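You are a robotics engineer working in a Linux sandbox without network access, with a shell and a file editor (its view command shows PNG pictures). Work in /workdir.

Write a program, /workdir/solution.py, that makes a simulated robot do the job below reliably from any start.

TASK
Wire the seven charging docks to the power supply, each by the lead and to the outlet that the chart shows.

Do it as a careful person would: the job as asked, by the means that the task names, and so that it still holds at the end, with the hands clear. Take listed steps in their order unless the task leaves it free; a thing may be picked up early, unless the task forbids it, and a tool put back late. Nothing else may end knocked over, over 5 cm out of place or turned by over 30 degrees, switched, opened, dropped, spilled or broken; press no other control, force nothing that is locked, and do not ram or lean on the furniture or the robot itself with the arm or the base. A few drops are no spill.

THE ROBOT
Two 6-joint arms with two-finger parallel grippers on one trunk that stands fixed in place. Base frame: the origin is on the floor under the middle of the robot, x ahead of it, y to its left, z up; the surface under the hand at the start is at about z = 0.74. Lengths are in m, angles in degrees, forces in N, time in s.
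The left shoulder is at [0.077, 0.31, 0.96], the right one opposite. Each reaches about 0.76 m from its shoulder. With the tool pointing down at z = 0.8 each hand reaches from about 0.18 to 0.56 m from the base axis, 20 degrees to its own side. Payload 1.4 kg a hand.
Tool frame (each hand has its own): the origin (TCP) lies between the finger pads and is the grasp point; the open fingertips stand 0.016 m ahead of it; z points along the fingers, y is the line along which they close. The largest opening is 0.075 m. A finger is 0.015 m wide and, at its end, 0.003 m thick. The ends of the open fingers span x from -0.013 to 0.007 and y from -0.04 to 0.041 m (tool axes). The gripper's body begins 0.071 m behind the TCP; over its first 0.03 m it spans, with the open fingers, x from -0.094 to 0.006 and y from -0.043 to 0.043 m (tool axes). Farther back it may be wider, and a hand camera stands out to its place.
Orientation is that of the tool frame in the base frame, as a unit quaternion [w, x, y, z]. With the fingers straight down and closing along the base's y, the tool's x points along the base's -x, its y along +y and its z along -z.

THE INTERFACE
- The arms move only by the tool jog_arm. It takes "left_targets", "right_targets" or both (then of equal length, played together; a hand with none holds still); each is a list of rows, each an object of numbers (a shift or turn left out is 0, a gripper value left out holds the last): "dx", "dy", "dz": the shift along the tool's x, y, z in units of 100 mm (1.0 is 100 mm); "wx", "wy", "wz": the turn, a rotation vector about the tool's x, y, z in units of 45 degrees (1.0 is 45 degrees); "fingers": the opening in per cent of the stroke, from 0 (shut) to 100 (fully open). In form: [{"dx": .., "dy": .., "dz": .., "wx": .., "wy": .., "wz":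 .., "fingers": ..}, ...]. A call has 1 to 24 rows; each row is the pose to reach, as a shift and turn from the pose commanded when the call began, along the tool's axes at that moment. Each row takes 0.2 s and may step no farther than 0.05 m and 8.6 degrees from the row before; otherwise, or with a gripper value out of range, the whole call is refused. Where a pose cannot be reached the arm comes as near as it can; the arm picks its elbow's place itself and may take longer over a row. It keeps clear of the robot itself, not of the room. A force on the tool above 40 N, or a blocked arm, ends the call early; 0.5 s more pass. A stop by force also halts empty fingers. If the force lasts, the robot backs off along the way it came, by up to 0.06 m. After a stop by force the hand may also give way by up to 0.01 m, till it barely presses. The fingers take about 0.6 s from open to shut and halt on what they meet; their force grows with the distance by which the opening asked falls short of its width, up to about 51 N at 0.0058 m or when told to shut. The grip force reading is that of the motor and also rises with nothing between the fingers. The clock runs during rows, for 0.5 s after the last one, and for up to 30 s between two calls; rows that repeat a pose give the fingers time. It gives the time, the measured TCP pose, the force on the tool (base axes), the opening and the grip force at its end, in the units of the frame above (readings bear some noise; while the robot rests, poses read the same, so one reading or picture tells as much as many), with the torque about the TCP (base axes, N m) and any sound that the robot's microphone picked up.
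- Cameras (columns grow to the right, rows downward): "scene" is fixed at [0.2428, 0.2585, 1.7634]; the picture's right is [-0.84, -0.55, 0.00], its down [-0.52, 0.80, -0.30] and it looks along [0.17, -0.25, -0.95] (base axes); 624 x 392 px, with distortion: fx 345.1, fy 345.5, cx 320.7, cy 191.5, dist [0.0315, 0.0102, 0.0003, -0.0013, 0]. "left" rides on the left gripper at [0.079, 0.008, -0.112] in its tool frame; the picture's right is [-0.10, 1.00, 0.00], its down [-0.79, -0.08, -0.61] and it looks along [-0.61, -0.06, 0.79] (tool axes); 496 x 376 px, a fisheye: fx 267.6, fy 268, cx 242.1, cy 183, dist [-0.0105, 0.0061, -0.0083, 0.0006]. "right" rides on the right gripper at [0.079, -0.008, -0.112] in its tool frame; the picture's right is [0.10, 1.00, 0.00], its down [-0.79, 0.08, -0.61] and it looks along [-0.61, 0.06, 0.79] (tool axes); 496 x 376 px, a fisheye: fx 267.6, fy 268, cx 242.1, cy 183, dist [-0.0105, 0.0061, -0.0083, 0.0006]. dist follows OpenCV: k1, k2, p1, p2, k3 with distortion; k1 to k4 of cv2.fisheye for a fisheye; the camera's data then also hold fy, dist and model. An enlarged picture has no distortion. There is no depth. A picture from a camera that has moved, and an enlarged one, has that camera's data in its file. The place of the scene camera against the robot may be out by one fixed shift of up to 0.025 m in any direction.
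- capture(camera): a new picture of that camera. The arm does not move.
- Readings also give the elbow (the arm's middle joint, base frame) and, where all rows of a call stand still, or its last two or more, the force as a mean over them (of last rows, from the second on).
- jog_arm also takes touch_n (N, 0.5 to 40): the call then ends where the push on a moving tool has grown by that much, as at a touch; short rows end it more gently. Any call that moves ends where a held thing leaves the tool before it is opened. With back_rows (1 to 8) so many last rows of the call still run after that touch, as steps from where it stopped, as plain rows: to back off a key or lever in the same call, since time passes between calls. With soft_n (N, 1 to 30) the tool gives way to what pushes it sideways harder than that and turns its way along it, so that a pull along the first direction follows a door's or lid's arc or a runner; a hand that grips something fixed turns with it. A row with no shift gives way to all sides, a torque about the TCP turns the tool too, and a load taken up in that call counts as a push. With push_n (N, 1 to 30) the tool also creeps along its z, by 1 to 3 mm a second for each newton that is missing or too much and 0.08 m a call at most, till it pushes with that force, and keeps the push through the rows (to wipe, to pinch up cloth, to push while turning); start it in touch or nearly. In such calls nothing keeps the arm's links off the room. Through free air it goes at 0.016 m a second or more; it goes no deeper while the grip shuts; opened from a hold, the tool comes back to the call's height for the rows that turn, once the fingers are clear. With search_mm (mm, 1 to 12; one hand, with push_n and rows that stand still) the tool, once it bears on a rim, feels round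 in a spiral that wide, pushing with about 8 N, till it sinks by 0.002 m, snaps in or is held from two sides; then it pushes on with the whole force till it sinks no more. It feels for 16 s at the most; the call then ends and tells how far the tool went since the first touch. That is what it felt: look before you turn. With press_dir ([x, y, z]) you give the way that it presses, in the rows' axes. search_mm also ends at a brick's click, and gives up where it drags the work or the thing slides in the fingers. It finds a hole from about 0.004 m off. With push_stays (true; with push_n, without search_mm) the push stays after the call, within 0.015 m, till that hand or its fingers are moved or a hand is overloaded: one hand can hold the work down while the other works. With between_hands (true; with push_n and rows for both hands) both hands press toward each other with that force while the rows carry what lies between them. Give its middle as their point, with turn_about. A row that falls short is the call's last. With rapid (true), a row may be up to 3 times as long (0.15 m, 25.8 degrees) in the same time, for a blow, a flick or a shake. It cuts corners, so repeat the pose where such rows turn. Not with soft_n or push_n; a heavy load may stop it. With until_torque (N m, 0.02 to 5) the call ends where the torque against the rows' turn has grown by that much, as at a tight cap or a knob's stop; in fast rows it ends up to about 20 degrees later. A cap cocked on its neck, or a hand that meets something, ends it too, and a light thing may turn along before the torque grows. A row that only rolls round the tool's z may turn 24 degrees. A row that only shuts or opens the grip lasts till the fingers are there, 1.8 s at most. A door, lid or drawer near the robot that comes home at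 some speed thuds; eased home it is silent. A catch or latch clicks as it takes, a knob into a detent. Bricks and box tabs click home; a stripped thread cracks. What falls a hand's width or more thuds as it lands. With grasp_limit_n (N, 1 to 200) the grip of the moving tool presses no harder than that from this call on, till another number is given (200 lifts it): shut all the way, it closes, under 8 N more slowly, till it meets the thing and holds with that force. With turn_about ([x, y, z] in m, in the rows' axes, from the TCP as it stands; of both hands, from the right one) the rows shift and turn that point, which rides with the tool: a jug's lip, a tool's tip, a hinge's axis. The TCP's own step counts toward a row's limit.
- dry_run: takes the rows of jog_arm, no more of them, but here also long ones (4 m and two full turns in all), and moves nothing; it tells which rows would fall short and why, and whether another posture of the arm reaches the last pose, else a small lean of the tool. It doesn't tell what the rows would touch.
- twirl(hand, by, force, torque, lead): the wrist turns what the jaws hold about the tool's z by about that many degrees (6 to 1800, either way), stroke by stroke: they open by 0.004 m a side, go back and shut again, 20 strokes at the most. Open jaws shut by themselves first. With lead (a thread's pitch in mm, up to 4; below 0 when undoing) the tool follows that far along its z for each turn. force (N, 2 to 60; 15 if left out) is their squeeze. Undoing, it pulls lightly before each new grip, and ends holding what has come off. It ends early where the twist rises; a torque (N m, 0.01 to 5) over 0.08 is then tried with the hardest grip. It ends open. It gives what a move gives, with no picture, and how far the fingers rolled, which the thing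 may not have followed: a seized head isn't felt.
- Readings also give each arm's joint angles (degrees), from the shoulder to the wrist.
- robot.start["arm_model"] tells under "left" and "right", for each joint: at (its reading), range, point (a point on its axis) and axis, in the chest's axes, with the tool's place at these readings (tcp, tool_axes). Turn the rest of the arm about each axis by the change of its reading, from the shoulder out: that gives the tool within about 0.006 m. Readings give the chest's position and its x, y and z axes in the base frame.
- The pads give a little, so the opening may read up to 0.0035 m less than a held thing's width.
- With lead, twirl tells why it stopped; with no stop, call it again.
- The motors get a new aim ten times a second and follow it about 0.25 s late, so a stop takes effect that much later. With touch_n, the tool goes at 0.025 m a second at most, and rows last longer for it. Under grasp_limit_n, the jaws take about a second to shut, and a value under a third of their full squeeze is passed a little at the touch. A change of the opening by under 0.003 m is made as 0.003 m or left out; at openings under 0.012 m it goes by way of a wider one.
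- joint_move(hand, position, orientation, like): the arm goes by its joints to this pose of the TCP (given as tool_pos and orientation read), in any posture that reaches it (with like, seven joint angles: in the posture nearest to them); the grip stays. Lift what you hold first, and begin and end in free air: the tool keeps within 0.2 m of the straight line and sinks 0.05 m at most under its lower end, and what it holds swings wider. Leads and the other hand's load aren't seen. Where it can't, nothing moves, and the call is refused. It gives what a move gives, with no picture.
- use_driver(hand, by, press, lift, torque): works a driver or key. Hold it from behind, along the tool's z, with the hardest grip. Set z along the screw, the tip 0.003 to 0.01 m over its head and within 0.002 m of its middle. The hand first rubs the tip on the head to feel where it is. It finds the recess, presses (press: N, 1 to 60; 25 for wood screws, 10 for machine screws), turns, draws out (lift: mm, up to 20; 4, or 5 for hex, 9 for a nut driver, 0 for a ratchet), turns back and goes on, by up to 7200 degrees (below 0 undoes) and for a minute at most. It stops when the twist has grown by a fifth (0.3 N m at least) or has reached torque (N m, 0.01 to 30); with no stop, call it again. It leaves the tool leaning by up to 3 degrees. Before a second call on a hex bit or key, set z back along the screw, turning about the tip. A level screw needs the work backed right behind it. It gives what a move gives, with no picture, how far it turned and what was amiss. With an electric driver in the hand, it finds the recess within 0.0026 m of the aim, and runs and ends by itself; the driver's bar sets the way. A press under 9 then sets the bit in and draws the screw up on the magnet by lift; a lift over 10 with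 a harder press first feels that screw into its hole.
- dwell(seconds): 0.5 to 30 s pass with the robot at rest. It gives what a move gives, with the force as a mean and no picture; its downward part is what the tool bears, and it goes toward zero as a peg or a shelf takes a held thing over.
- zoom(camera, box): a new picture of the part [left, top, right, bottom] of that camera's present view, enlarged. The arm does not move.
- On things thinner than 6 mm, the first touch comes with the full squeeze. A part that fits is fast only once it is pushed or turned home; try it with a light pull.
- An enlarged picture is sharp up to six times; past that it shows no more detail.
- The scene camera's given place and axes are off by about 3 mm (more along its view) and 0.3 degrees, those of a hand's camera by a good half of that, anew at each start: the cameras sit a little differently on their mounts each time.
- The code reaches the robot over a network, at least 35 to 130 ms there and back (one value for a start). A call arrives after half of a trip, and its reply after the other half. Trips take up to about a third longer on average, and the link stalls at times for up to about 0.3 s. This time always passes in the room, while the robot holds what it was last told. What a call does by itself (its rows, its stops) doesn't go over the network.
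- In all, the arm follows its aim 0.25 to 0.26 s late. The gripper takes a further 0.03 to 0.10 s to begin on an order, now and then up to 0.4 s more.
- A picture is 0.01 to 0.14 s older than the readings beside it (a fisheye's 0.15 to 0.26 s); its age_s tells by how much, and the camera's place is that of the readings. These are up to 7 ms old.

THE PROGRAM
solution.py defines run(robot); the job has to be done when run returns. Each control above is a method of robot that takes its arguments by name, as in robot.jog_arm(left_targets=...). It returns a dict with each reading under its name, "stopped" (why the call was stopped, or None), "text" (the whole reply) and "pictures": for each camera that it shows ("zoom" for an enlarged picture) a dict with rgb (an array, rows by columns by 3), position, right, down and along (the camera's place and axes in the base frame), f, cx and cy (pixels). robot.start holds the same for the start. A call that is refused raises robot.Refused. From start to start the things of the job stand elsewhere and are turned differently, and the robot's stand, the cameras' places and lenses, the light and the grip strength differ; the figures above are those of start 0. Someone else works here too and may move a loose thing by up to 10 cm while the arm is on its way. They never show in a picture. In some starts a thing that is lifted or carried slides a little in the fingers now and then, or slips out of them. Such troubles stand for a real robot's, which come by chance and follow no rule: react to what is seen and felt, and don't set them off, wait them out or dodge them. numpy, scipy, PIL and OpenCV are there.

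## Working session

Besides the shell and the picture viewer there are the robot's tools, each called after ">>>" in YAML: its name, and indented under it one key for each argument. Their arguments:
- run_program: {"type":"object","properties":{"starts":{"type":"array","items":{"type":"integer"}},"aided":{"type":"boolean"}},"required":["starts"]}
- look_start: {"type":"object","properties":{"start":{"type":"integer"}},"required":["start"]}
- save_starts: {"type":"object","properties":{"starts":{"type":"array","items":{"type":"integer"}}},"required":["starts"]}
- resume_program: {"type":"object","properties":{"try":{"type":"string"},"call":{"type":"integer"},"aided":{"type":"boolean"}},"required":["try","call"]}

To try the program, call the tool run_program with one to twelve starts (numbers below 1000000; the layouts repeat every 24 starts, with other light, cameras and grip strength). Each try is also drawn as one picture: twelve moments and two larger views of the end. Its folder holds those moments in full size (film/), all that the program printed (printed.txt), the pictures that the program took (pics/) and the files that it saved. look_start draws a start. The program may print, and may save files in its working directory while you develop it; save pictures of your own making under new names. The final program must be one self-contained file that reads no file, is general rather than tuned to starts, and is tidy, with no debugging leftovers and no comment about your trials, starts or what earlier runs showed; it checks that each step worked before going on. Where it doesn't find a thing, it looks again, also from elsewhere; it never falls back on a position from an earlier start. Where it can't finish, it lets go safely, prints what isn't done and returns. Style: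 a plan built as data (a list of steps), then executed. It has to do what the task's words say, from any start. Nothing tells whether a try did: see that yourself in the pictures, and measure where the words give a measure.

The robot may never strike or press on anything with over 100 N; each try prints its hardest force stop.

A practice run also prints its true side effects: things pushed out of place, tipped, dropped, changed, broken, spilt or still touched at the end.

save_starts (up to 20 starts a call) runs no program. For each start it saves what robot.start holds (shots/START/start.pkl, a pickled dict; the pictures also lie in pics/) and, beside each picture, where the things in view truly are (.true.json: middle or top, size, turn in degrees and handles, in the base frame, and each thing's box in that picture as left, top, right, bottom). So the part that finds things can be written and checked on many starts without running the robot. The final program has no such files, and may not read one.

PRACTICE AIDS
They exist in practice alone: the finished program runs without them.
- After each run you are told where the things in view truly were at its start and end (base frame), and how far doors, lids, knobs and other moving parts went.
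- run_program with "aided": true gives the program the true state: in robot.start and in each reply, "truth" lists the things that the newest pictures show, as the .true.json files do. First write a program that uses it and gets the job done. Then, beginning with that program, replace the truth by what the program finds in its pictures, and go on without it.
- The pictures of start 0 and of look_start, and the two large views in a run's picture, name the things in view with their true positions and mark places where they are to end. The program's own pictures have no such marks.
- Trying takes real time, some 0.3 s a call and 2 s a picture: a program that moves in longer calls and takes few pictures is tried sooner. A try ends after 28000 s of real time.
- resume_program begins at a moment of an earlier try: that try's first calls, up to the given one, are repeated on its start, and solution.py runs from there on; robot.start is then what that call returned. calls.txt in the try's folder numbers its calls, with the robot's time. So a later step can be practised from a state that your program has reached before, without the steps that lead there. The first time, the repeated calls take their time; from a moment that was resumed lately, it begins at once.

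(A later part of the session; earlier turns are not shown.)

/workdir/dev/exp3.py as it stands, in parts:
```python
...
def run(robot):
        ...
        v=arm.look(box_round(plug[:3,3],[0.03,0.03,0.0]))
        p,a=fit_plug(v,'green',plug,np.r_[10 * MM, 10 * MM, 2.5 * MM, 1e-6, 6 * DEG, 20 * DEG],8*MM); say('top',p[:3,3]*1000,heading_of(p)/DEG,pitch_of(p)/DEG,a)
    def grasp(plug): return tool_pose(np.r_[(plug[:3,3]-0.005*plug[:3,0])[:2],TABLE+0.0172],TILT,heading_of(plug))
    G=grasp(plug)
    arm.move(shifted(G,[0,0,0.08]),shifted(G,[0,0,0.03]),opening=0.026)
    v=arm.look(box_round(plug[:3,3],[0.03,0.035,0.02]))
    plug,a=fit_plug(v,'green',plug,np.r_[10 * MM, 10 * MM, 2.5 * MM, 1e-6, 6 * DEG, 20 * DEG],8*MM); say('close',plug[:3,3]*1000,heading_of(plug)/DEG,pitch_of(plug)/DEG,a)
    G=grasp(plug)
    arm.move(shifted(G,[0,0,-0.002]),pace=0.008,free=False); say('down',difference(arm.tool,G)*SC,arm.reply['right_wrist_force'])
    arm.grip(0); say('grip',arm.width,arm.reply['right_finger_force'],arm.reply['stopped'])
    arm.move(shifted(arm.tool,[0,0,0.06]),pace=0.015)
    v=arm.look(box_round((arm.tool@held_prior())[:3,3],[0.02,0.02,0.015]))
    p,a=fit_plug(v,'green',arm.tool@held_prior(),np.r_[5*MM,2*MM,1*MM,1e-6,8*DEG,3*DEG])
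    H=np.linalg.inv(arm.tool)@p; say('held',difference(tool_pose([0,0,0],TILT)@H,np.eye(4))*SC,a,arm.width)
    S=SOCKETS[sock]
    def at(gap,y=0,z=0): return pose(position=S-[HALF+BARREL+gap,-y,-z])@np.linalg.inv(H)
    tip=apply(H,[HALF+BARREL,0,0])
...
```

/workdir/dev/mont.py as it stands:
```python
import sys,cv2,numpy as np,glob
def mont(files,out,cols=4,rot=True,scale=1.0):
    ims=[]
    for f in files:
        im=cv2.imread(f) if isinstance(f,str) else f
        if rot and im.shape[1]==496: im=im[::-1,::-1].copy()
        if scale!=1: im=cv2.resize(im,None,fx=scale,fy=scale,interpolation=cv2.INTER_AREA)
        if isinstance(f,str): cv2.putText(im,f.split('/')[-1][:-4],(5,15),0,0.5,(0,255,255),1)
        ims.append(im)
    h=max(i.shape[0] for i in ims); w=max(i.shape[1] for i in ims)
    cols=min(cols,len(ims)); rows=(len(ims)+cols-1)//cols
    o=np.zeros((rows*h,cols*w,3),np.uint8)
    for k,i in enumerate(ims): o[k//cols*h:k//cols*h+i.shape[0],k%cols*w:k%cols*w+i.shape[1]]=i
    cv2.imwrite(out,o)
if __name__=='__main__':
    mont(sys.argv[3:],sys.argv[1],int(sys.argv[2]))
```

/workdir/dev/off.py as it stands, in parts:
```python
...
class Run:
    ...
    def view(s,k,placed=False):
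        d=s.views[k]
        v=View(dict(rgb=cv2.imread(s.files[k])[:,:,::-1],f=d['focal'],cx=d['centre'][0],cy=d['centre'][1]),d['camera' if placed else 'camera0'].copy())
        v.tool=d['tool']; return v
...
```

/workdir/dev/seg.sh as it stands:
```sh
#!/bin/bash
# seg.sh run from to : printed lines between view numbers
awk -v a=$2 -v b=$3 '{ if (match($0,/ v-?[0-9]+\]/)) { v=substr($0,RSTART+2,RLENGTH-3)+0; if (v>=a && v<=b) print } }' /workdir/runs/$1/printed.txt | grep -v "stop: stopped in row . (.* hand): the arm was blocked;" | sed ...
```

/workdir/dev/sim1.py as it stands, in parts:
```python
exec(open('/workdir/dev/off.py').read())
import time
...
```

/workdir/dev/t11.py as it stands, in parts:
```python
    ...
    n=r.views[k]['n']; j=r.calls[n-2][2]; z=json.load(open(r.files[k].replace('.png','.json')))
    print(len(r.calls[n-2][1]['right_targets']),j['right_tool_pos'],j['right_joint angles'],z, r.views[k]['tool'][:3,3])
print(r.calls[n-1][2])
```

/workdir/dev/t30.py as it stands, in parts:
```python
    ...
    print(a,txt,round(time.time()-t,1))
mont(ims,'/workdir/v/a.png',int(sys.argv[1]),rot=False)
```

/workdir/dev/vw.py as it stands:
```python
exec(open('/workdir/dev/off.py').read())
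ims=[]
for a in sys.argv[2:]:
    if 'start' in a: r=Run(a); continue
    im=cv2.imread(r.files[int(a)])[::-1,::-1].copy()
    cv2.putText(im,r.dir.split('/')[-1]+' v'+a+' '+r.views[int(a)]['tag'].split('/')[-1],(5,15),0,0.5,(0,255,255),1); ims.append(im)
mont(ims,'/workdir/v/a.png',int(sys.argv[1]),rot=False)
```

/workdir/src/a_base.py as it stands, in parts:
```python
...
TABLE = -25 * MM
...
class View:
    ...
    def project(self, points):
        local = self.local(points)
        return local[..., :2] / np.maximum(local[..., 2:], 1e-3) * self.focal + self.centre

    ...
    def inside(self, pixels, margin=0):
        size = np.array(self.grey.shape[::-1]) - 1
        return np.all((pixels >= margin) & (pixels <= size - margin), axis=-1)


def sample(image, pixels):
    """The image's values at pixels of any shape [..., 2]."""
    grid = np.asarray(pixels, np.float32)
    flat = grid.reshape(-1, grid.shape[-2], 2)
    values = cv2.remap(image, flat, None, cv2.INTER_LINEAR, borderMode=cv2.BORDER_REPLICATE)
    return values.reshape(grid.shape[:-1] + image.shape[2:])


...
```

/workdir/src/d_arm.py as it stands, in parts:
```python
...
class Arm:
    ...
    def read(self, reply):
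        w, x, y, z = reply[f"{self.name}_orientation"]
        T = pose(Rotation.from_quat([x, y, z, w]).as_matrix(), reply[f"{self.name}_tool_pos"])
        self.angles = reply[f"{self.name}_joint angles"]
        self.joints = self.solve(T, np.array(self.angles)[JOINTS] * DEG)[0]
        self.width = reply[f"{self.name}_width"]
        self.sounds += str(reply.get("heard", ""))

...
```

```bash
cd /workdir; dev/seg.sh 016_start13 43 47 220; grep -n -B6 -A3 "hand on something" runs/016*/printed.txt | cut -c1-220; dev/seg.sh 016_start22 70 72
```

```text
[c204 v43] held (12.2 0.6 -14.7 h-0.2 p0.5) 0.67 heel [-9.37 -0.66 -2.11] expected [-9.72 -0.7 -1.98] w 0.0135
[c204 v43] socket True [ 0. -0.29 -0.74] tip [-12.2 0.72 1.66] bias [-0.15 0.08 -0.3 -0.12 0.06 -0.19] elbow 100
[c206 v43] near [-2.44 -0.28 0.14]
[c207 v43] poke [ 4.6 0.41 -0.61]
[c208 v43] push (4, 4) [6.4 0.69 0.86] 0.0135 
[c209 v43] push (8, 11, 11) [10.97 1.42 2.1 ] 0.0135 
[c210 v43] push (11, 15, 18, 20, 20) [15.5 0.5 1.67] 0.0135 snap
[c214 v43] ===== connect ('outlet 4',)
[c218 v44] survey right -395
[c219 v44] stop: stopped in row 4 (right hand): the arm was blocked (forearm on something outside); the commanded pose is now the measured one
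[c219 v44] TROUBLE the right arm was stopped on its way
[c219 v44] ===== connect ('outlet 4',)
[c222 v45] survey right -395
[c223 v45] stop: stopped in row 4 (right hand): the arm was blocked (forearm on something outside); the commanded pose is now the measured one
[c223 v45] TROUBLE the right arm was stopped on its way
[c223 v45] ===== connect ('outlet 4',)
[c226 v46] survey right -395
[c227 v46] stop: stopped in row 4 (right hand): the arm was blocked (forearm on something outside); the commanded pose is now the measured one
[c227 v46] TROUBLE the right arm was stopped on its way
[c227 v46] ===== connect ('outlet 4',)
[c230 v47] survey right -395
[c231 v47] TROUBLE the right arm was stopped on its way
[c231 v47] ===== connect ('outlet 4',)
runs/016_start13/printed.txt-41-[c89 v25] near [-4.71 -0.42 -0.27]
runs/016_start13/printed.txt-42-[c90 v25] poke [ 3.62  2.63 -2.88]
runs/016_start13/printed.txt-43-[c91 v25]   push (4, 4) [5.99 0.6  0.86] 0.0135 
runs/016_start13/printed.txt-44-[c92 v25]   push (8, 11, 11) [10.18  2.19  2.18] 0.0135 
runs/016_start13/printed.txt-45-[c93 v25]   stop: stopped in row 5 (left hand): the arm was blocked; the commanded pose is now the measured one
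runs/016_start13/printed.txt-46-[c93 v25]   push (11, 15, 18, 20, 20) [13.   -0.14  1.42] 0.0135 
runs/016_start13/printed.txt:47:[c95 v25]   stop: stopped in row 9 (left hand): the arm was blocked (hand on something outside); the commanded pose is now the measured one
runs/016_start13/printed.txt-48-[c95 v25]   push (12, 18, 23, 26, 26) [13.1   0.19  1.74] 0.0135 
runs/016_start13/printed.txt-49-[c97 v25]   push (0, 0) [ 8.98 -3.89  1.06] 0.0135 
runs/016_start13/printed.txt:50:[c98 v25]   stop: stopped in row 10 (left hand): the arm was blocked (hand on something outside); the commanded pose is now the measured one
runs/016_start13/printed.txt-51-[c98 v25]   push (10, 18, 24, 28, 31, 31) [14.7   0.74  2.43] 0.0135 snap
runs/016_start13/printed.txt-52-[c102 v25] ===== connect ('radio dock',)
runs/016_start13/printed.txt-53-[c104 v26] survey left 220 red(-136.3 237.0 -19.7 h16.2 p-8.3)
[c361 v71] held (10.8 -0.0 -10.2 h-0.3 p0.8) 0.67 heel [-8.08 -0.01 -6.52] expected [-8.48 -0.15 -6.06] w 0.0134
[c361 v71] socket True [0. 0.39 1.53] tip [-14. -1.03 -0.25] bias [-0.13 0.27 -0.58 0.06 -0.07 0.06] elbow 72
[c363 v71] near [-4.77 -0.09 -0.29]
[c364 v71] poke [ 4.67 -0.62 -1.01]
[c365 v71] push (4, 4) [ 7.34 0.63 -0.79] 0.0134 
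[c366 v71] push (8, 11, 11) [11.53 -0.09 -0.08] 0.0134 
[c367 v71] push (11, 15, 18, 20, 20) [17.36 -0.37 0.87] 0.0134 
[c368 v71] stop: stopped in row 8 (right hand): the force on the tool passed its limit at 40 N (the readings are from after the stop); the commanded pose is now the measu
[c368 v71] push (12, 18, 23, 26, 26) [16.73 -0.3 -0.02] 0.0134 snap
[c372 v71] ===== connect ('outlet 6',)
[c374 v72] survey right -252 orange(11.6 -273.4 -18.9 h2.4 p-8.1) orange(8.8 -227.1 -19.0 h4.0 p-7.7)
```

View /workdir/runs/016_start13/film.png

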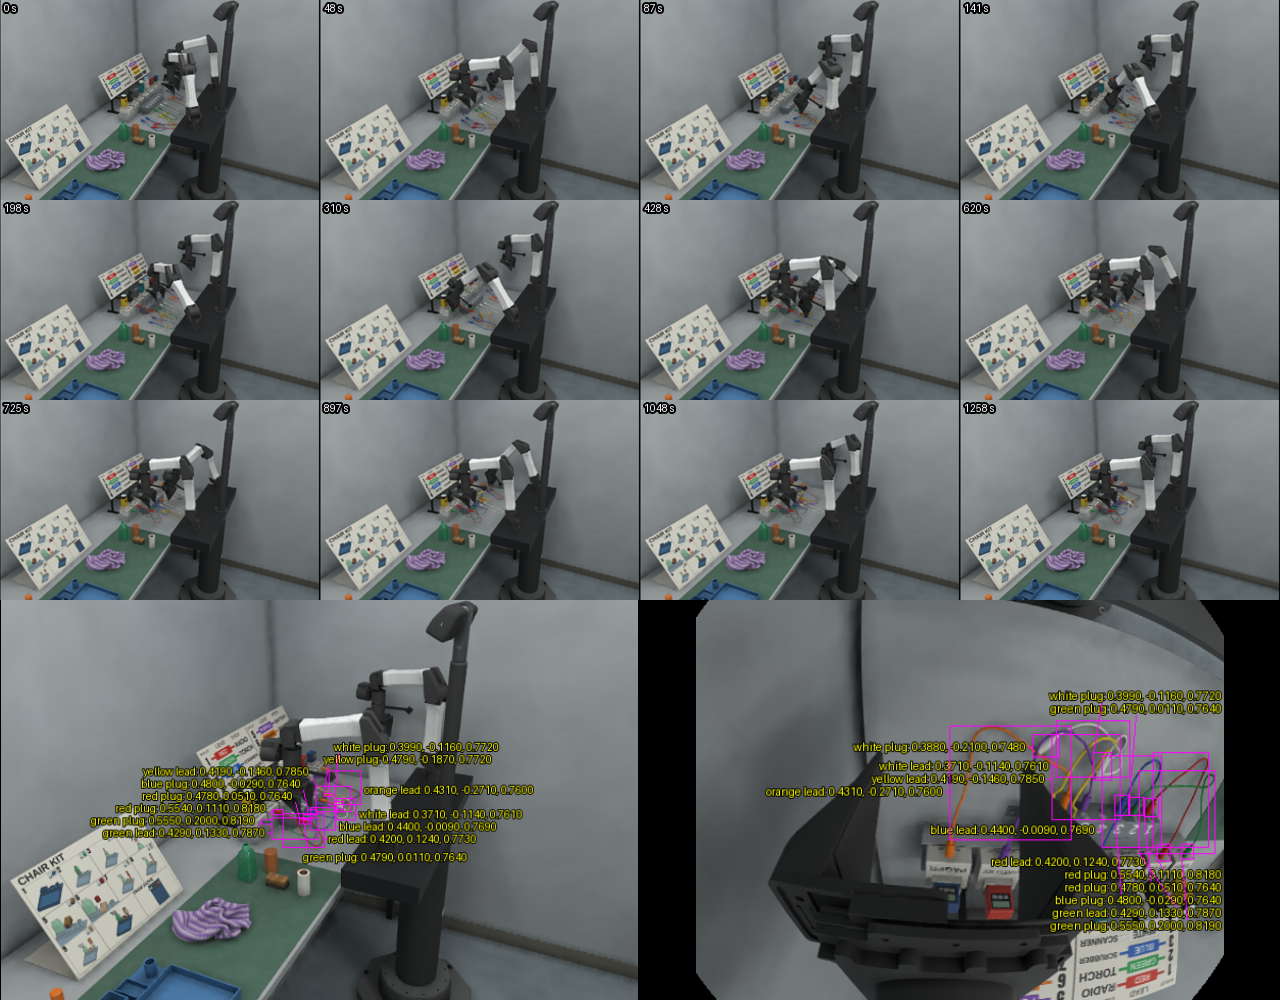

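```bash
cd /workdir; grep "survey" runs/016_start13/printed.txt | head -4 | cut -c1-400; python3 - <<'E'
exec(open('/workdir/dev/off.py').read())
r=Run('016_start13')
for c in (217,218,219,223):
    n,k,rep,_=r.calls[c-1]
    print(c,n,rep.get('right_tool_pos'),rep.get('right_elbow'),rep.get('right_joint angles'),rep.get('right_wrist_force'),rep.get('stopped'))
ims=[]
for name,ks in (('016_start13',(19,44)),('016_start2',(19,)),('016_start7',(19,)),('016_start22',(19,)),):
    r=Run(name)
    for k in ks:
        v=r.view(k)
        xs=np.arange(0.15,-0.35,-0.001); ys=np.arange(-0.15,-0.65,-0.001)
        g=np.stack(np.broadcast_arrays(xs[:,None],ys,TABLE),-1); px=v.project(g)
        im=(sample(v.rgb,px)*v.inside(px)[...,None])[:,:,::-1].astype(np.uint8).copy()
        for y in range(-200,-650,-50): cv2.line(im,(-150-y,0),(-150-y,8),(0,255,255)); cv2.putText(im,str(y),(-150-y-18,20),0,.35,(0,255,255))
        cv2.putText(im,name,(5,490),0,.5,(0,255,255)); ims.append(im)
mont(ims,'/workdir/v/a.png',3,rot=False)
E
```

```text
[c21 v8] survey left 70 green(-54.0 32.4 -19.2 h-20.3 p-7.5) green(-36.4 75.3 -19.1 h-19.1 p-7.2) white(-41.2 -24.9 -17.8 h-19.8 p-5.9) yellow(-127.2 96.5 -19.7 h-49.7 p-1.5) yellow(-103.7 137.9 -19.4 h-14.8 p-6.3)
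[c23 v9] survey left 230 red(-121.6 259.3 -19.7 h18.6 p-8.0) red(-128.6 303.9 -17.8 h16.0 p-0.6) blue(-30.6 214.4 -19.1 h-19.4 p-8.7) blue(-13.1 257.1 -19.1 h-17.7 p-8.4) yellow(-125.8 95.7 -19.0 h-49.8 p-5.8) yellow(-102.2 139.3 -18.8 h-7.5 p-3.0)
[c42 v18] survey right -70 green(-55.2 31.5 -18.2 h158.7 p2.4) white(-55.5 -68.9 -18.9 h-17.5 p-6.3) white(-41.0 -25.6 -18.8 h-16.9 p-5.2) orange(-79.9 -207.9 -19.0 h-20.7 p-5.0) yellow(-126.9 95.4 -18.7 h-49.1 p-2.1)
[c44 v19] survey right -230 white(-40.4 -394.7 -16.9 h-48.0 p3.4) purple(29.3 -308.1 -18.6 h-32.9 p-4.5) orange(-76.2 -207.0 -19.1 h-17.2 p-6.0) orange(-61.0 -163.5 -19.0 h-16.1 p-6.1)
217 jog_arm [0.2805, -0.4342, 0.9463] [0.1168, -0.3282, 1.22] [-26.1, 9.5, 0.0, 102.8, 71.5, 91.9, -24.3] [-2.5, 16.2, 6.9] None
218 zoom None None None None None
219 jog_arm [0.287, -0.4293, 0.9438] [0.12, -0.329, 1.2199] [-25.5, 10.2, 0.0, 102.5, 71.0, 90.3, -24.3] [0.6, 0.9, 0.4] stopped in row 4 (right hand): the arm was blocked (forearm on something outside); the commanded pose is now the measured one
223 jog_arm [0.2923, -0.4297, 0.9402] [0.1219, -0.329, 1.219] [-25.3, 10.6, 0.0, 102.6, 69.8, 89.6, -25.4] [-1.3, 3.1, 0.5] stopped in row 4 (right hand): the arm was blocked (forearm on something outside); the commanded pose is now the measured one
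```

View /workdir/v/a.png

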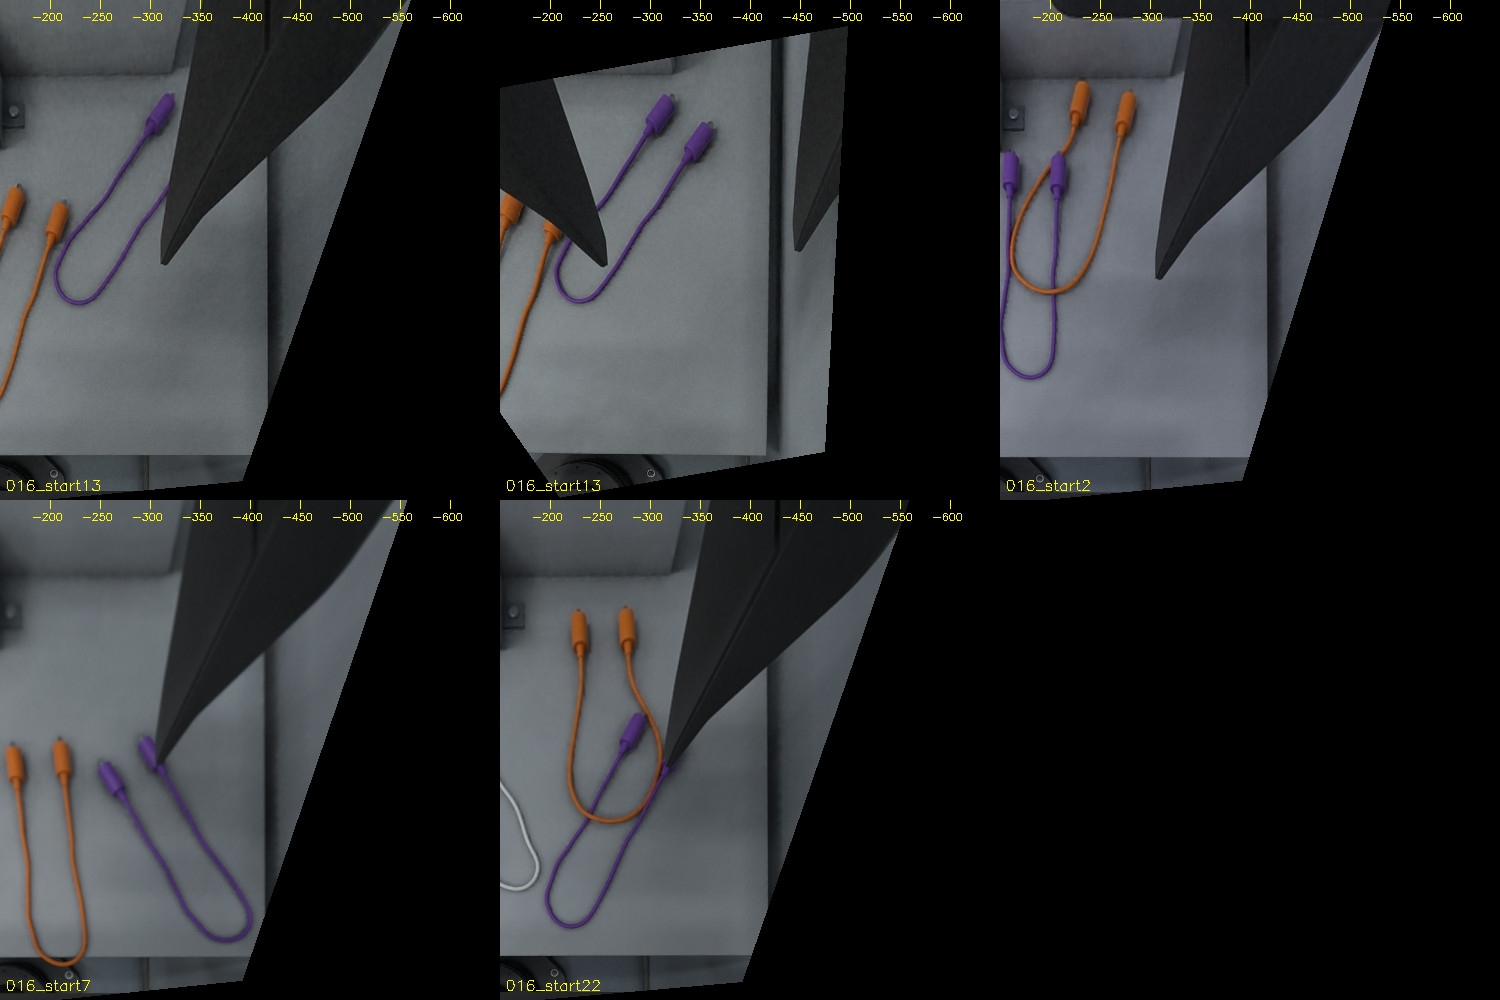

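```bash
cd /workdir; dev/seg.sh 016_start2 41 43 200 | grep -v haul | tail -8; dev/seg.sh 016_start7 41 72 200 | grep -v "haul\|push\|poke\|near"; dev/seg.sh 016_start2 89 113 200 | grep -v "push\|poke\|near\|hover"
```

```text
[c163 v41] held (17.4 2.3 -11.6 h-0.1 p2.7) 0.69 heel [-14.83 -2.35 -4.57] expected [-10.38 0. -5.5 ] w 0.0133
[c163 v41] fit True draped False
[c173 v43] held (18.3 2.2 -12.0 h-0.2 p3.4) 0.65 heel [-15.79 -2.25 -3.88] expected [-14.83 -2.35 -4.57] w 0.0134
[c173 v43] TROUBLE the green plug has shifted in the fingers
[c178 v43] ===== connect ('torch dock',)
[c185 v41] held (3.6 0.4 -14.0 h0.0 p-6.1) 0.81 heel [-0.5 -0.38 -2.97] expected [-3.99 0. -1.74] w 0.0133
[c185 v41] fit True draped False
[c193 v43] held (2.1 0.5 -13.1 h-0.0 p-7.0) 0.72 heel [ 1.2 -0.5 -3.65] expected [-0.5 -0.38 -2.97] w 0.0133
[c193 v43] TROUBLE the green plug has shifted in the fingers
[c198 v43] ===== connect ('torch dock',)
[c200 v44] survey left 270 green(-132.6 271.4 -19.8 h29.6 p-6.3)
[c202 v45] choice insert left 0.00 (-128.1 271.1 -20.5 h31.9 p-2.3) 1 place (-128.1 271.1 -20.5 h31.9 p-2.3) hold (12.0 0.0 -11.0 h0.0 p0.0)
[c205 v46] hover (-127.2 272.6 -18.9 h31.7 p-0.0) 1.00 (-130.1 271.0 -16.6 h31.5 p-2.3) 1.00 (-135.9 267.8 -12.1 h31.7 p-5.9) 0.67 (-127.8 272.3 -18.5 h31.7 p-0.3) 1.00
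[c208 v46] down 0.6 [ 2.92 -2.08 0.56]
[c209 v46] grip 0.0135
[c211 v47] held (10.5 0.4 -11.7 h-0.3 p2.0) 0.63 heel [-7.85 -0.41 -4.89] expected [-6.76 0. -4.81] w 0.0135
[c211 v47] fit True draped False
[c219 v49] held (10.4 0.4 -11.7 h-0.1 p2.1) 0.63 heel [-7.82 -0.42 -4.91] expected [-7.85 -0.41 -4.89] w 0.0135
[c219 v49] socket True [ 0. 0.47 -0.85] tip [-14.22 0.49 1.12] bias [-0.15 0.23 -0.43 -0.16 0.06 -0.17] elbow 102
[c230 v49] ===== connect ('outlet 4',)
[c234 v50] survey right -98 white(-110.4 -119.3 -19.2 h-18.0 p-5.9) white(-94.6 -75.8 -18.9 h-17.8 p-6.0)
[c236 v51] choice insert right 0.00 (-95.1 -79.3 -17.0 h-20.3 p-2.7) 2 place (-95.1 -79.3 -17.0 h-20.3 p-2.7) hold (12.0 0.0 -11.0 h0.0 p0.0)
[c239 v52] hover (-95.3 -79.2 -16.2 h-20.1 p-0.7) 0.93 (-98.5 -78.3 -13.8 h-19.9 p-2.9) 0.93 (-104.9 -76.3 -7.1 h-19.9 p-1.8) 0.28 (-95.4 -79.2 -16.1 h-20.1 p-0.5) 0.94
[c241 v52] down 0.3 [0.37 1.19 0.3 ]
[c242 v52] grip 0.0133
[c244 v53] held (13.0 -1.7 -11.1 h0.3 p2.9) 0.56 heel [-10.45 1.78 -5.19] expected [-9.55 0. -5.96] w 0.0133
[c244 v53] fit True draped False
[c252 v55] held (12.8 -1.8 -11.3 h0.2 p3.1) 0.65 heel [-10.26 1.8 -5. ] expected [-10.45 1.78 -5.19] w 0.0133
[c252 v55] socket True [ 0. -0.99 1.35] tip [-12.28 1.57 -1.08] bias [-0.1 0.1 -0.34 0.08 -0.02 -0.05] elbow 93
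[c265 v55] ===== connect ('scanner dock',)
[c267 v56] survey right -119 white(-112.8 -122.9 -19.6 h-42.9 p-5.3)
[c269 v57] choice insert left 0.00 (-113.6 -122.7 -17.3 h-45.8 p-2.4) 1 place (-113.6 -122.7 -17.3 h-45.8 p-2.4) hold (12.0 0.0 -11.0 h0.0 p0.0)
[c273 v58] hover (-107.2 -123.7 -14.6 h-46.1 p-0.9) 0.70 (-109.3 -121.3 -12.2 h-45.7 p-1.7) 0.78 (-113.5 -116.9 -7.9 h-46.2 p-5.0) 0.56 (-107.8 -122.9 -13.6 h-45.7 p-0.1) 0.81
[c277 v58] down 0.3 [-1.22 0.96 0.33]
[c278 v58] grip 0.0135
[c280 v59] held (15.8 0.0 -11.7 h-2.0 p6.5) 0.28 heel [-13.51 -0.49 -3.64] expected [-10.59 0. -5.43] w 0.0135
[c280 v59] TROUBLE the white plug sits badly in the fingers
[c285 v59] ===== connect ('scanner dock',)
[c288 v60] survey right -123 white(-118.8 -96.9 -19.9 h-47.8 p-0.5)
[c290 v61] choice insert left 0.00 (-122.6 -97.8 -17.3 h-48.2 p-2.3) 1 place (-122.6 -97.8 -17.3 h-48.2 p-2.3) hold (12.0 0.0 -11.0 h0.0 p0.0)
[c294 v62] hover (-115.9 -99.2 -14.5 h-48.1 p0.4) 0.96 (-117.8 -96.9 -12.4 h-48.2 p-1.5) 0.96 (-121.7 -92.3 -8.2 h-48.6 p-5.2) 0.69
[c296 v62] down -0.3 [-2.37 0.13 -0.31]
[c297 v62] grip 0.0135
[c299 v63] held (14.6 0.1 -10.9 h-1.8 p6.1) 0.24 heel [-12.31 -0.5 -4.68] expected [-9.7 0. -6.27] w 0.0135
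[c299 v63] TROUBLE the white plug sits badly in the fingers
[c304 v63] ===== connect ('scanner dock',)
[c307 v64] survey right -110 white(-133.8 -93.0 -19.4 h-57.7 p-1.0)
[c309 v65] choice insert left 0.01 (-136.0 -93.5 -17.6 h-58.5 p-2.6) 1 place (-136.0 -93.5 -17.6 h-58.5 p-2.6) hold (15.0 0.0 -11.0 h0.0 p0.0)
[c313 v66] hover (-132.1 -97.1 -15.3 h-58.7 p0.2) 1.00 (-133.6 -94.2 -13.1 h-58.8 p-1.9) 1.00 (-136.8 -87.9 -8.2 h-58.5 p-5.8) 0.57 (-132.2 -96.8 -15.1 h-58.7 p0.2) 1.00
[c316 v66] down -0.3 [-2.24 1.23 -0.33]
[c317 v66] grip 0.0133
[c319 v67] held (19.0 0.3 -10.8 h-1.1 p4.8) 0.44 heel [-16.61 -0.57 -4.69] expected [-12.45 0. -5.89] w 0.0133
[c319 v67] fit False draped False
[c319 v67] put white (-125.0 -130.0 -17.5 h0.0 p0.0)
[c330 v68] survey right -126 white(-127.8 -140.3 -19.1 h-45.8 p-3.4)
[c332 v69] choice insert left 0.01 (-130.9 -142.7 -17.9 h-47.6 p-2.5) 1 place (-130.9 -142.7 -17.9 h-47.6 p-2.5) hold (12.0 0.0 -11.0 h0.0 p0.0)
[c336 v70] hover (-122.6 -142.5 -14.5 h-47.3 p0.6) 0.89 (-124.5 -140.2 -12.4 h-47.2 p-1.3) 0.89 (-128.1 -136.2 -8.7 h-47.1 p-4.8) 0.76 (-123.3 -141.6 -13.6 h-47.2 p0.0) 0.89
[c338 v70] down 0.5 [-0.33 -0.44 0.51]
[c339 v70] grip 0.0133
[c341 v71] held (13.6 0.1 -11.4 h-1.5 p4.8) 0.33 heel [-11.24 -0.43 -4.5 ] expected [-8.94 0. -5.54] w 0.0133
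[c341 v71] TROUBLE the white plug sits badly in the fingers
[c346 v71] ===== connect ('scanner dock',)
[c349 v72] survey right -140 white(-141.6 -116.7 -19.2 h-58.1 p-0.6)
[c461 v89] held (16.3 -0.3 -11.5 h0.1 p3.2) 0.63 heel [-13.74 0.33 -4.61] expected [-13.47 0.32 -4.8 ] w 0.0135
[c461 v89] socket True [ 0. 1.49 -0.56] tip [-12.95 0.92 1.9 ] bias [-0.18 0.01 0.05 -0.27 0.03 -0.2 ] elbow 98
[c476 v89] ===== connect ('outlet 7',)
[c478 v90] survey right 88 yellow(-61.1 68.3 -18.4 h-11.1 p-1.1) yellow(-49.6 112.9 -18.1 h-9.7 p-3.7)
[c480 v91] choice tug right 0.27 (-54.7 66.3 -18.6 h-11.7 p-1.9) 2 place (-98.3 75.4 -22.7 h-11.7 p0.0) hold (5.7 0.0 -9.4 h0.0 p27.0)
[c480 v91] tug yellow (-140.0 50.0 -17.5 h0.0 p0.0)
[c483 v92] cable 0.0 0.83
[c488 v92] down 4.0 [2.19 2.23 3.18]
[c489 v92] grip 0.0022
[c490 v92] haul (-116.2 82.8 -15.2 h-12.4 p-26.7) strain 1.0 0.0022
[c491 v92] haul (-132.7 50.1 5.1 h-0.3 p-26.0) strain 1.5 0.0022
[c492 v92] haul (-159.8 55.3 -16.3 h-0.2 p-23.2) strain 3.9 0.0022
[c498 v93] survey right 81 yellow(-58.7 111.3 -18.7 h-6.7 p-8.2) yellow(-109.3 30.2 -17.6 h-22.5 p-0.3)
[c500 v94] choice tug right 0.36 (-101.5 28.4 -19.0 h-24.5 p-2.7) 1 place (-150.8 51.5 -22.7 h-26.2 p0.0) hold (5.7 0.0 -9.4 h0.0 p27.0)
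[c500 v94] tug yellow (-140.0 10.0 -17.5 h0.0 p0.0)
[c503 v95] cable -0.5 0.81
[c506 v95] down 3.4 [-1.81 -0.67 2.98]
[c507 v95] grip 0.0021
[c508 v95] haul (-180.0 67.2 -12.8 h-27.8 p-29.5) strain 0.6 0.0021
[c509 v95] haul (-161.6 38.1 -4.2 h-14.1 p-28.0) strain 0.1 0.0021
[c510 v95] haul (-145.2 11.3 5.9 h0.2 p-27.0) strain 0.4 0.0021
[c511 v95] haul (-188.0 10.2 -18.0 h0.2 p-26.5) strain 0.2 0.0021
[c517 v96] survey right 61 yellow(-59.1 113.8 -18.8 h1.0 p-8.1) yellow(-133.5 4.6 -18.7 h-24.1 p-4.5)
[c519 v97] choice insert right 0.14 (-128.2 3.2 -20.0 h-25.6 p-2.6) 1 place (-128.2 3.2 -20.0 h-25.6 p-2.6) hold (12.0 0.0 -14.5 h0.0 p0.0)
[c525 v98] down 1.6 [2.33 1.4 1.59]
[c526 v98] grip 0.0137
[c528 v99] held (18.7 -0.0 -14.8 h1.4 p1.0) 0.74 heel [-15.94 0.38 -1.79] expected [-7.25 0. -0.66] w 0.0135
[c528 v99] fit False draped False
[c528 v99] put yellow (-125.0 -30.0 -17.5 h0.0 p0.0)
[c529 v99] haul (-128.0 -23.2 27.3 h-1.2 p0.1) strain 2.1 0.0133
[c530 v99] haul (-128.9 -26.4 -0.4 h-1.0 p-0.6) strain 2.3 0.0133
[c537 v100] survey right -30 yellow(-105.0 -32.6 -19.4 h-28.6 p-6.9)
[c539 v101] choice insert right 0.00 (-101.1 -31.6 -20.0 h-31.1 p-2.3) 1 place (-101.1 -31.6 -20.0 h-31.1 p-2.3) hold (12.0 0.0 -11.0 h0.0 p0.0)
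[c546 v102] down 0.1 [-0.14 1.24 0.08]
[c547 v102] grip 0.0134
[c549 v103] held (11.3 -0.5 -11.3 h-0.1 p1.2) 0.58 heel [-8.62 0.45 -5.41] expected [-9.8 0. -5.72] w 0.0134
[c549 v103] fit True draped False
[c549 v103] draw out [-120. -20.]
[c550 v103] haul (-128.5 -12.5 69.3 h-15.8 p-0.8) strain 0.1 0.0134
[c551 v103] haul (-120.6 -4.5 119.9 h-0.7 p1.6) strain 2.2 0.0134
[c552 v103] haul (-123.6 -5.9 177.9 h-0.0 p0.9) strain 1.5 0.0134
[c553 v103] haul (-130.1 -7.7 239.0 h0.3 p-0.9) strain 0.0 0.0134
[c554 v103] haul (-129.9 -9.4 292.6 h0.1 p-1.2) strain 0.3 0.0134
[c555 v103] haul (-128.4 -6.6 350.2 h0.3 p-0.1) strain 0.3 0.0134
[c556 v103] haul (-129.2 -7.5 402.4 h0.8 p14.5) strain 0.6 0.0134
[c557 v103] haul (-124.7 -7.5 458.5 h0.0 p30.1) strain 0.8 0.0134
[c558 v103] haul (-87.6 -12.9 453.9 h0.2 p29.8) strain 0.4 0.0134
[c559 v103] haul (-54.2 -19.5 456.4 h-0.1 p30.0) strain 0.5 0.0134
[c560 v103] haul (-53.1 -19.3 403.9 h-0.1 p15.4) strain 0.4 0.0134
[c561 v103] haul (-58.8 -19.6 350.3 h0.1 p0.6) strain 0.8 0.0134
[c562 v103] haul (-90.4 -20.0 318.0 h-0.1 p0.2) strain 0.4 0.0134
[c563 v103] haul (-125.0 -19.9 284.9 h-0.1 p0.3) strain 0.6 0.0134
[c564 v103] haul (-158.4 -20.0 249.8 h-0.1 p0.2) strain 0.3 0.0134
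[c565 v103] haul (-138.6 -35.0 204.5 h0.4 p-0.1) strain 0.4 0.0134
[c566 v103] haul (-118.5 -53.0 162.5 h-0.1 p0.2) strain 0.1 0.0134
[c567 v103] haul (-97.9 -68.9 119.1 h-0.0 p0.0) strain 0.2 0.0134
[c568 v103] haul (-77.9 -96.3 98.9 h-0.1 p-0.7) strain 0.1 0.0134
[c569 v103] haul (-56.7 -119.5 79.5 h0.3 p-1.3) strain 0.4 0.0134
[c570 v103] haul (-56.1 -118.9 40.4 h0.2 p-1.4) strain 0.5 0.0134
[c571 v103] haul (-55.3 -120.2 1.5 h0.0 p-1.1) strain 0.5 0.0134
[c574 v105] held (10.6 -0.5 -11.1 h-0.0 p1.3) 0.61 heel [-7.97 0.47 -5.62] expected [-8.62 0.45 -5.41] w 0.0134
[c574 v105] socket True [ 0. -0.9 -0.41] tip [-13.12 1.98 1.34] bias [-0.08 0.24 -0.47 0.09 0.2 0.01] elbow 126
[c587 v105] ===== connect ('mister dock',)
[c589 v106] survey right -20 yellow(-32.1 -3.8 -17.7 h9.3 p-2.1)
[c591 v107] choice tug right 0.27 (-27.7 -6.1 -18.4 h9.8 p-1.6) 1 place (-71.6 -13.7 -22.7 h9.8 p0.0) hold (5.7 0.0 -9.4 h0.0 p27.0)
[c591 v107] tug yellow (-140.0 0.0 -17.5 h0.0 p0.0)
[c594 v108] cable 0.0 0.77
[c597 v108] down 4.9 [2.37 1. 3.62]
[c598 v108] grip 0.0021
[c599 v108] haul (-103.5 -17.3 -17.7 h10.3 p-29.6) strain 0.4 0.0021
[c600 v108] haul (-141.6 -8.4 -17.5 h5.1 p-28.4) strain 0.0 0.0021
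[c601 v108] haul (-179.8 0.1 -17.9 h0.2 p-26.8) strain 0.2 0.0021
[c607 v109] survey right -10 yellow(-110.4 47.0 -19.2 h47.5 p-6.1)
[c609 v110] choice insert right 0.00 (-109.0 51.9 -19.6 h50.3 p-3.1) 1 place (-109.0 51.9 -19.6 h50.3 p-3.1) hold (12.0 0.0 -11.0 h0.0 p0.0)
[c615 v111] down -0.4 [ 0.28 0.02 -0.38]
[c616 v111] grip 0.0134
[c618 v112] held (11.2 -0.5 -10.6 h0.3 p1.0) 0.59 heel [-8.5 0.59 -6.12] expected [-6.71 0. -6.42] w 0.0134
[c618 v112] fit True draped False
[c619 v112] haul (-138.1 14.4 80.7 h49.9 p-0.5) strain 0.1 0.0134
[c620 v112] haul (-86.6 -19.4 77.0 h33.0 p-1.3) strain 0.3 0.0134
[c621 v112] haul (-30.7 -54.7 81.5 h16.6 p-1.0) strain 0.7 0.0134
[c622 v112] haul (18.8 -87.5 80.3 h-0.1 p-0.8) strain 0.2 0.0134
[c623 v112] haul (18.0 -90.6 54.1 h-0.3 p-1.2) strain 0.3 0.0134
```

```bash
cd /workdir; python3 dev/vw.py 4 016_start7 59 63 71 75 016_start2 90 91 93 96 99 102 106 109
```

```text
(no output)
```

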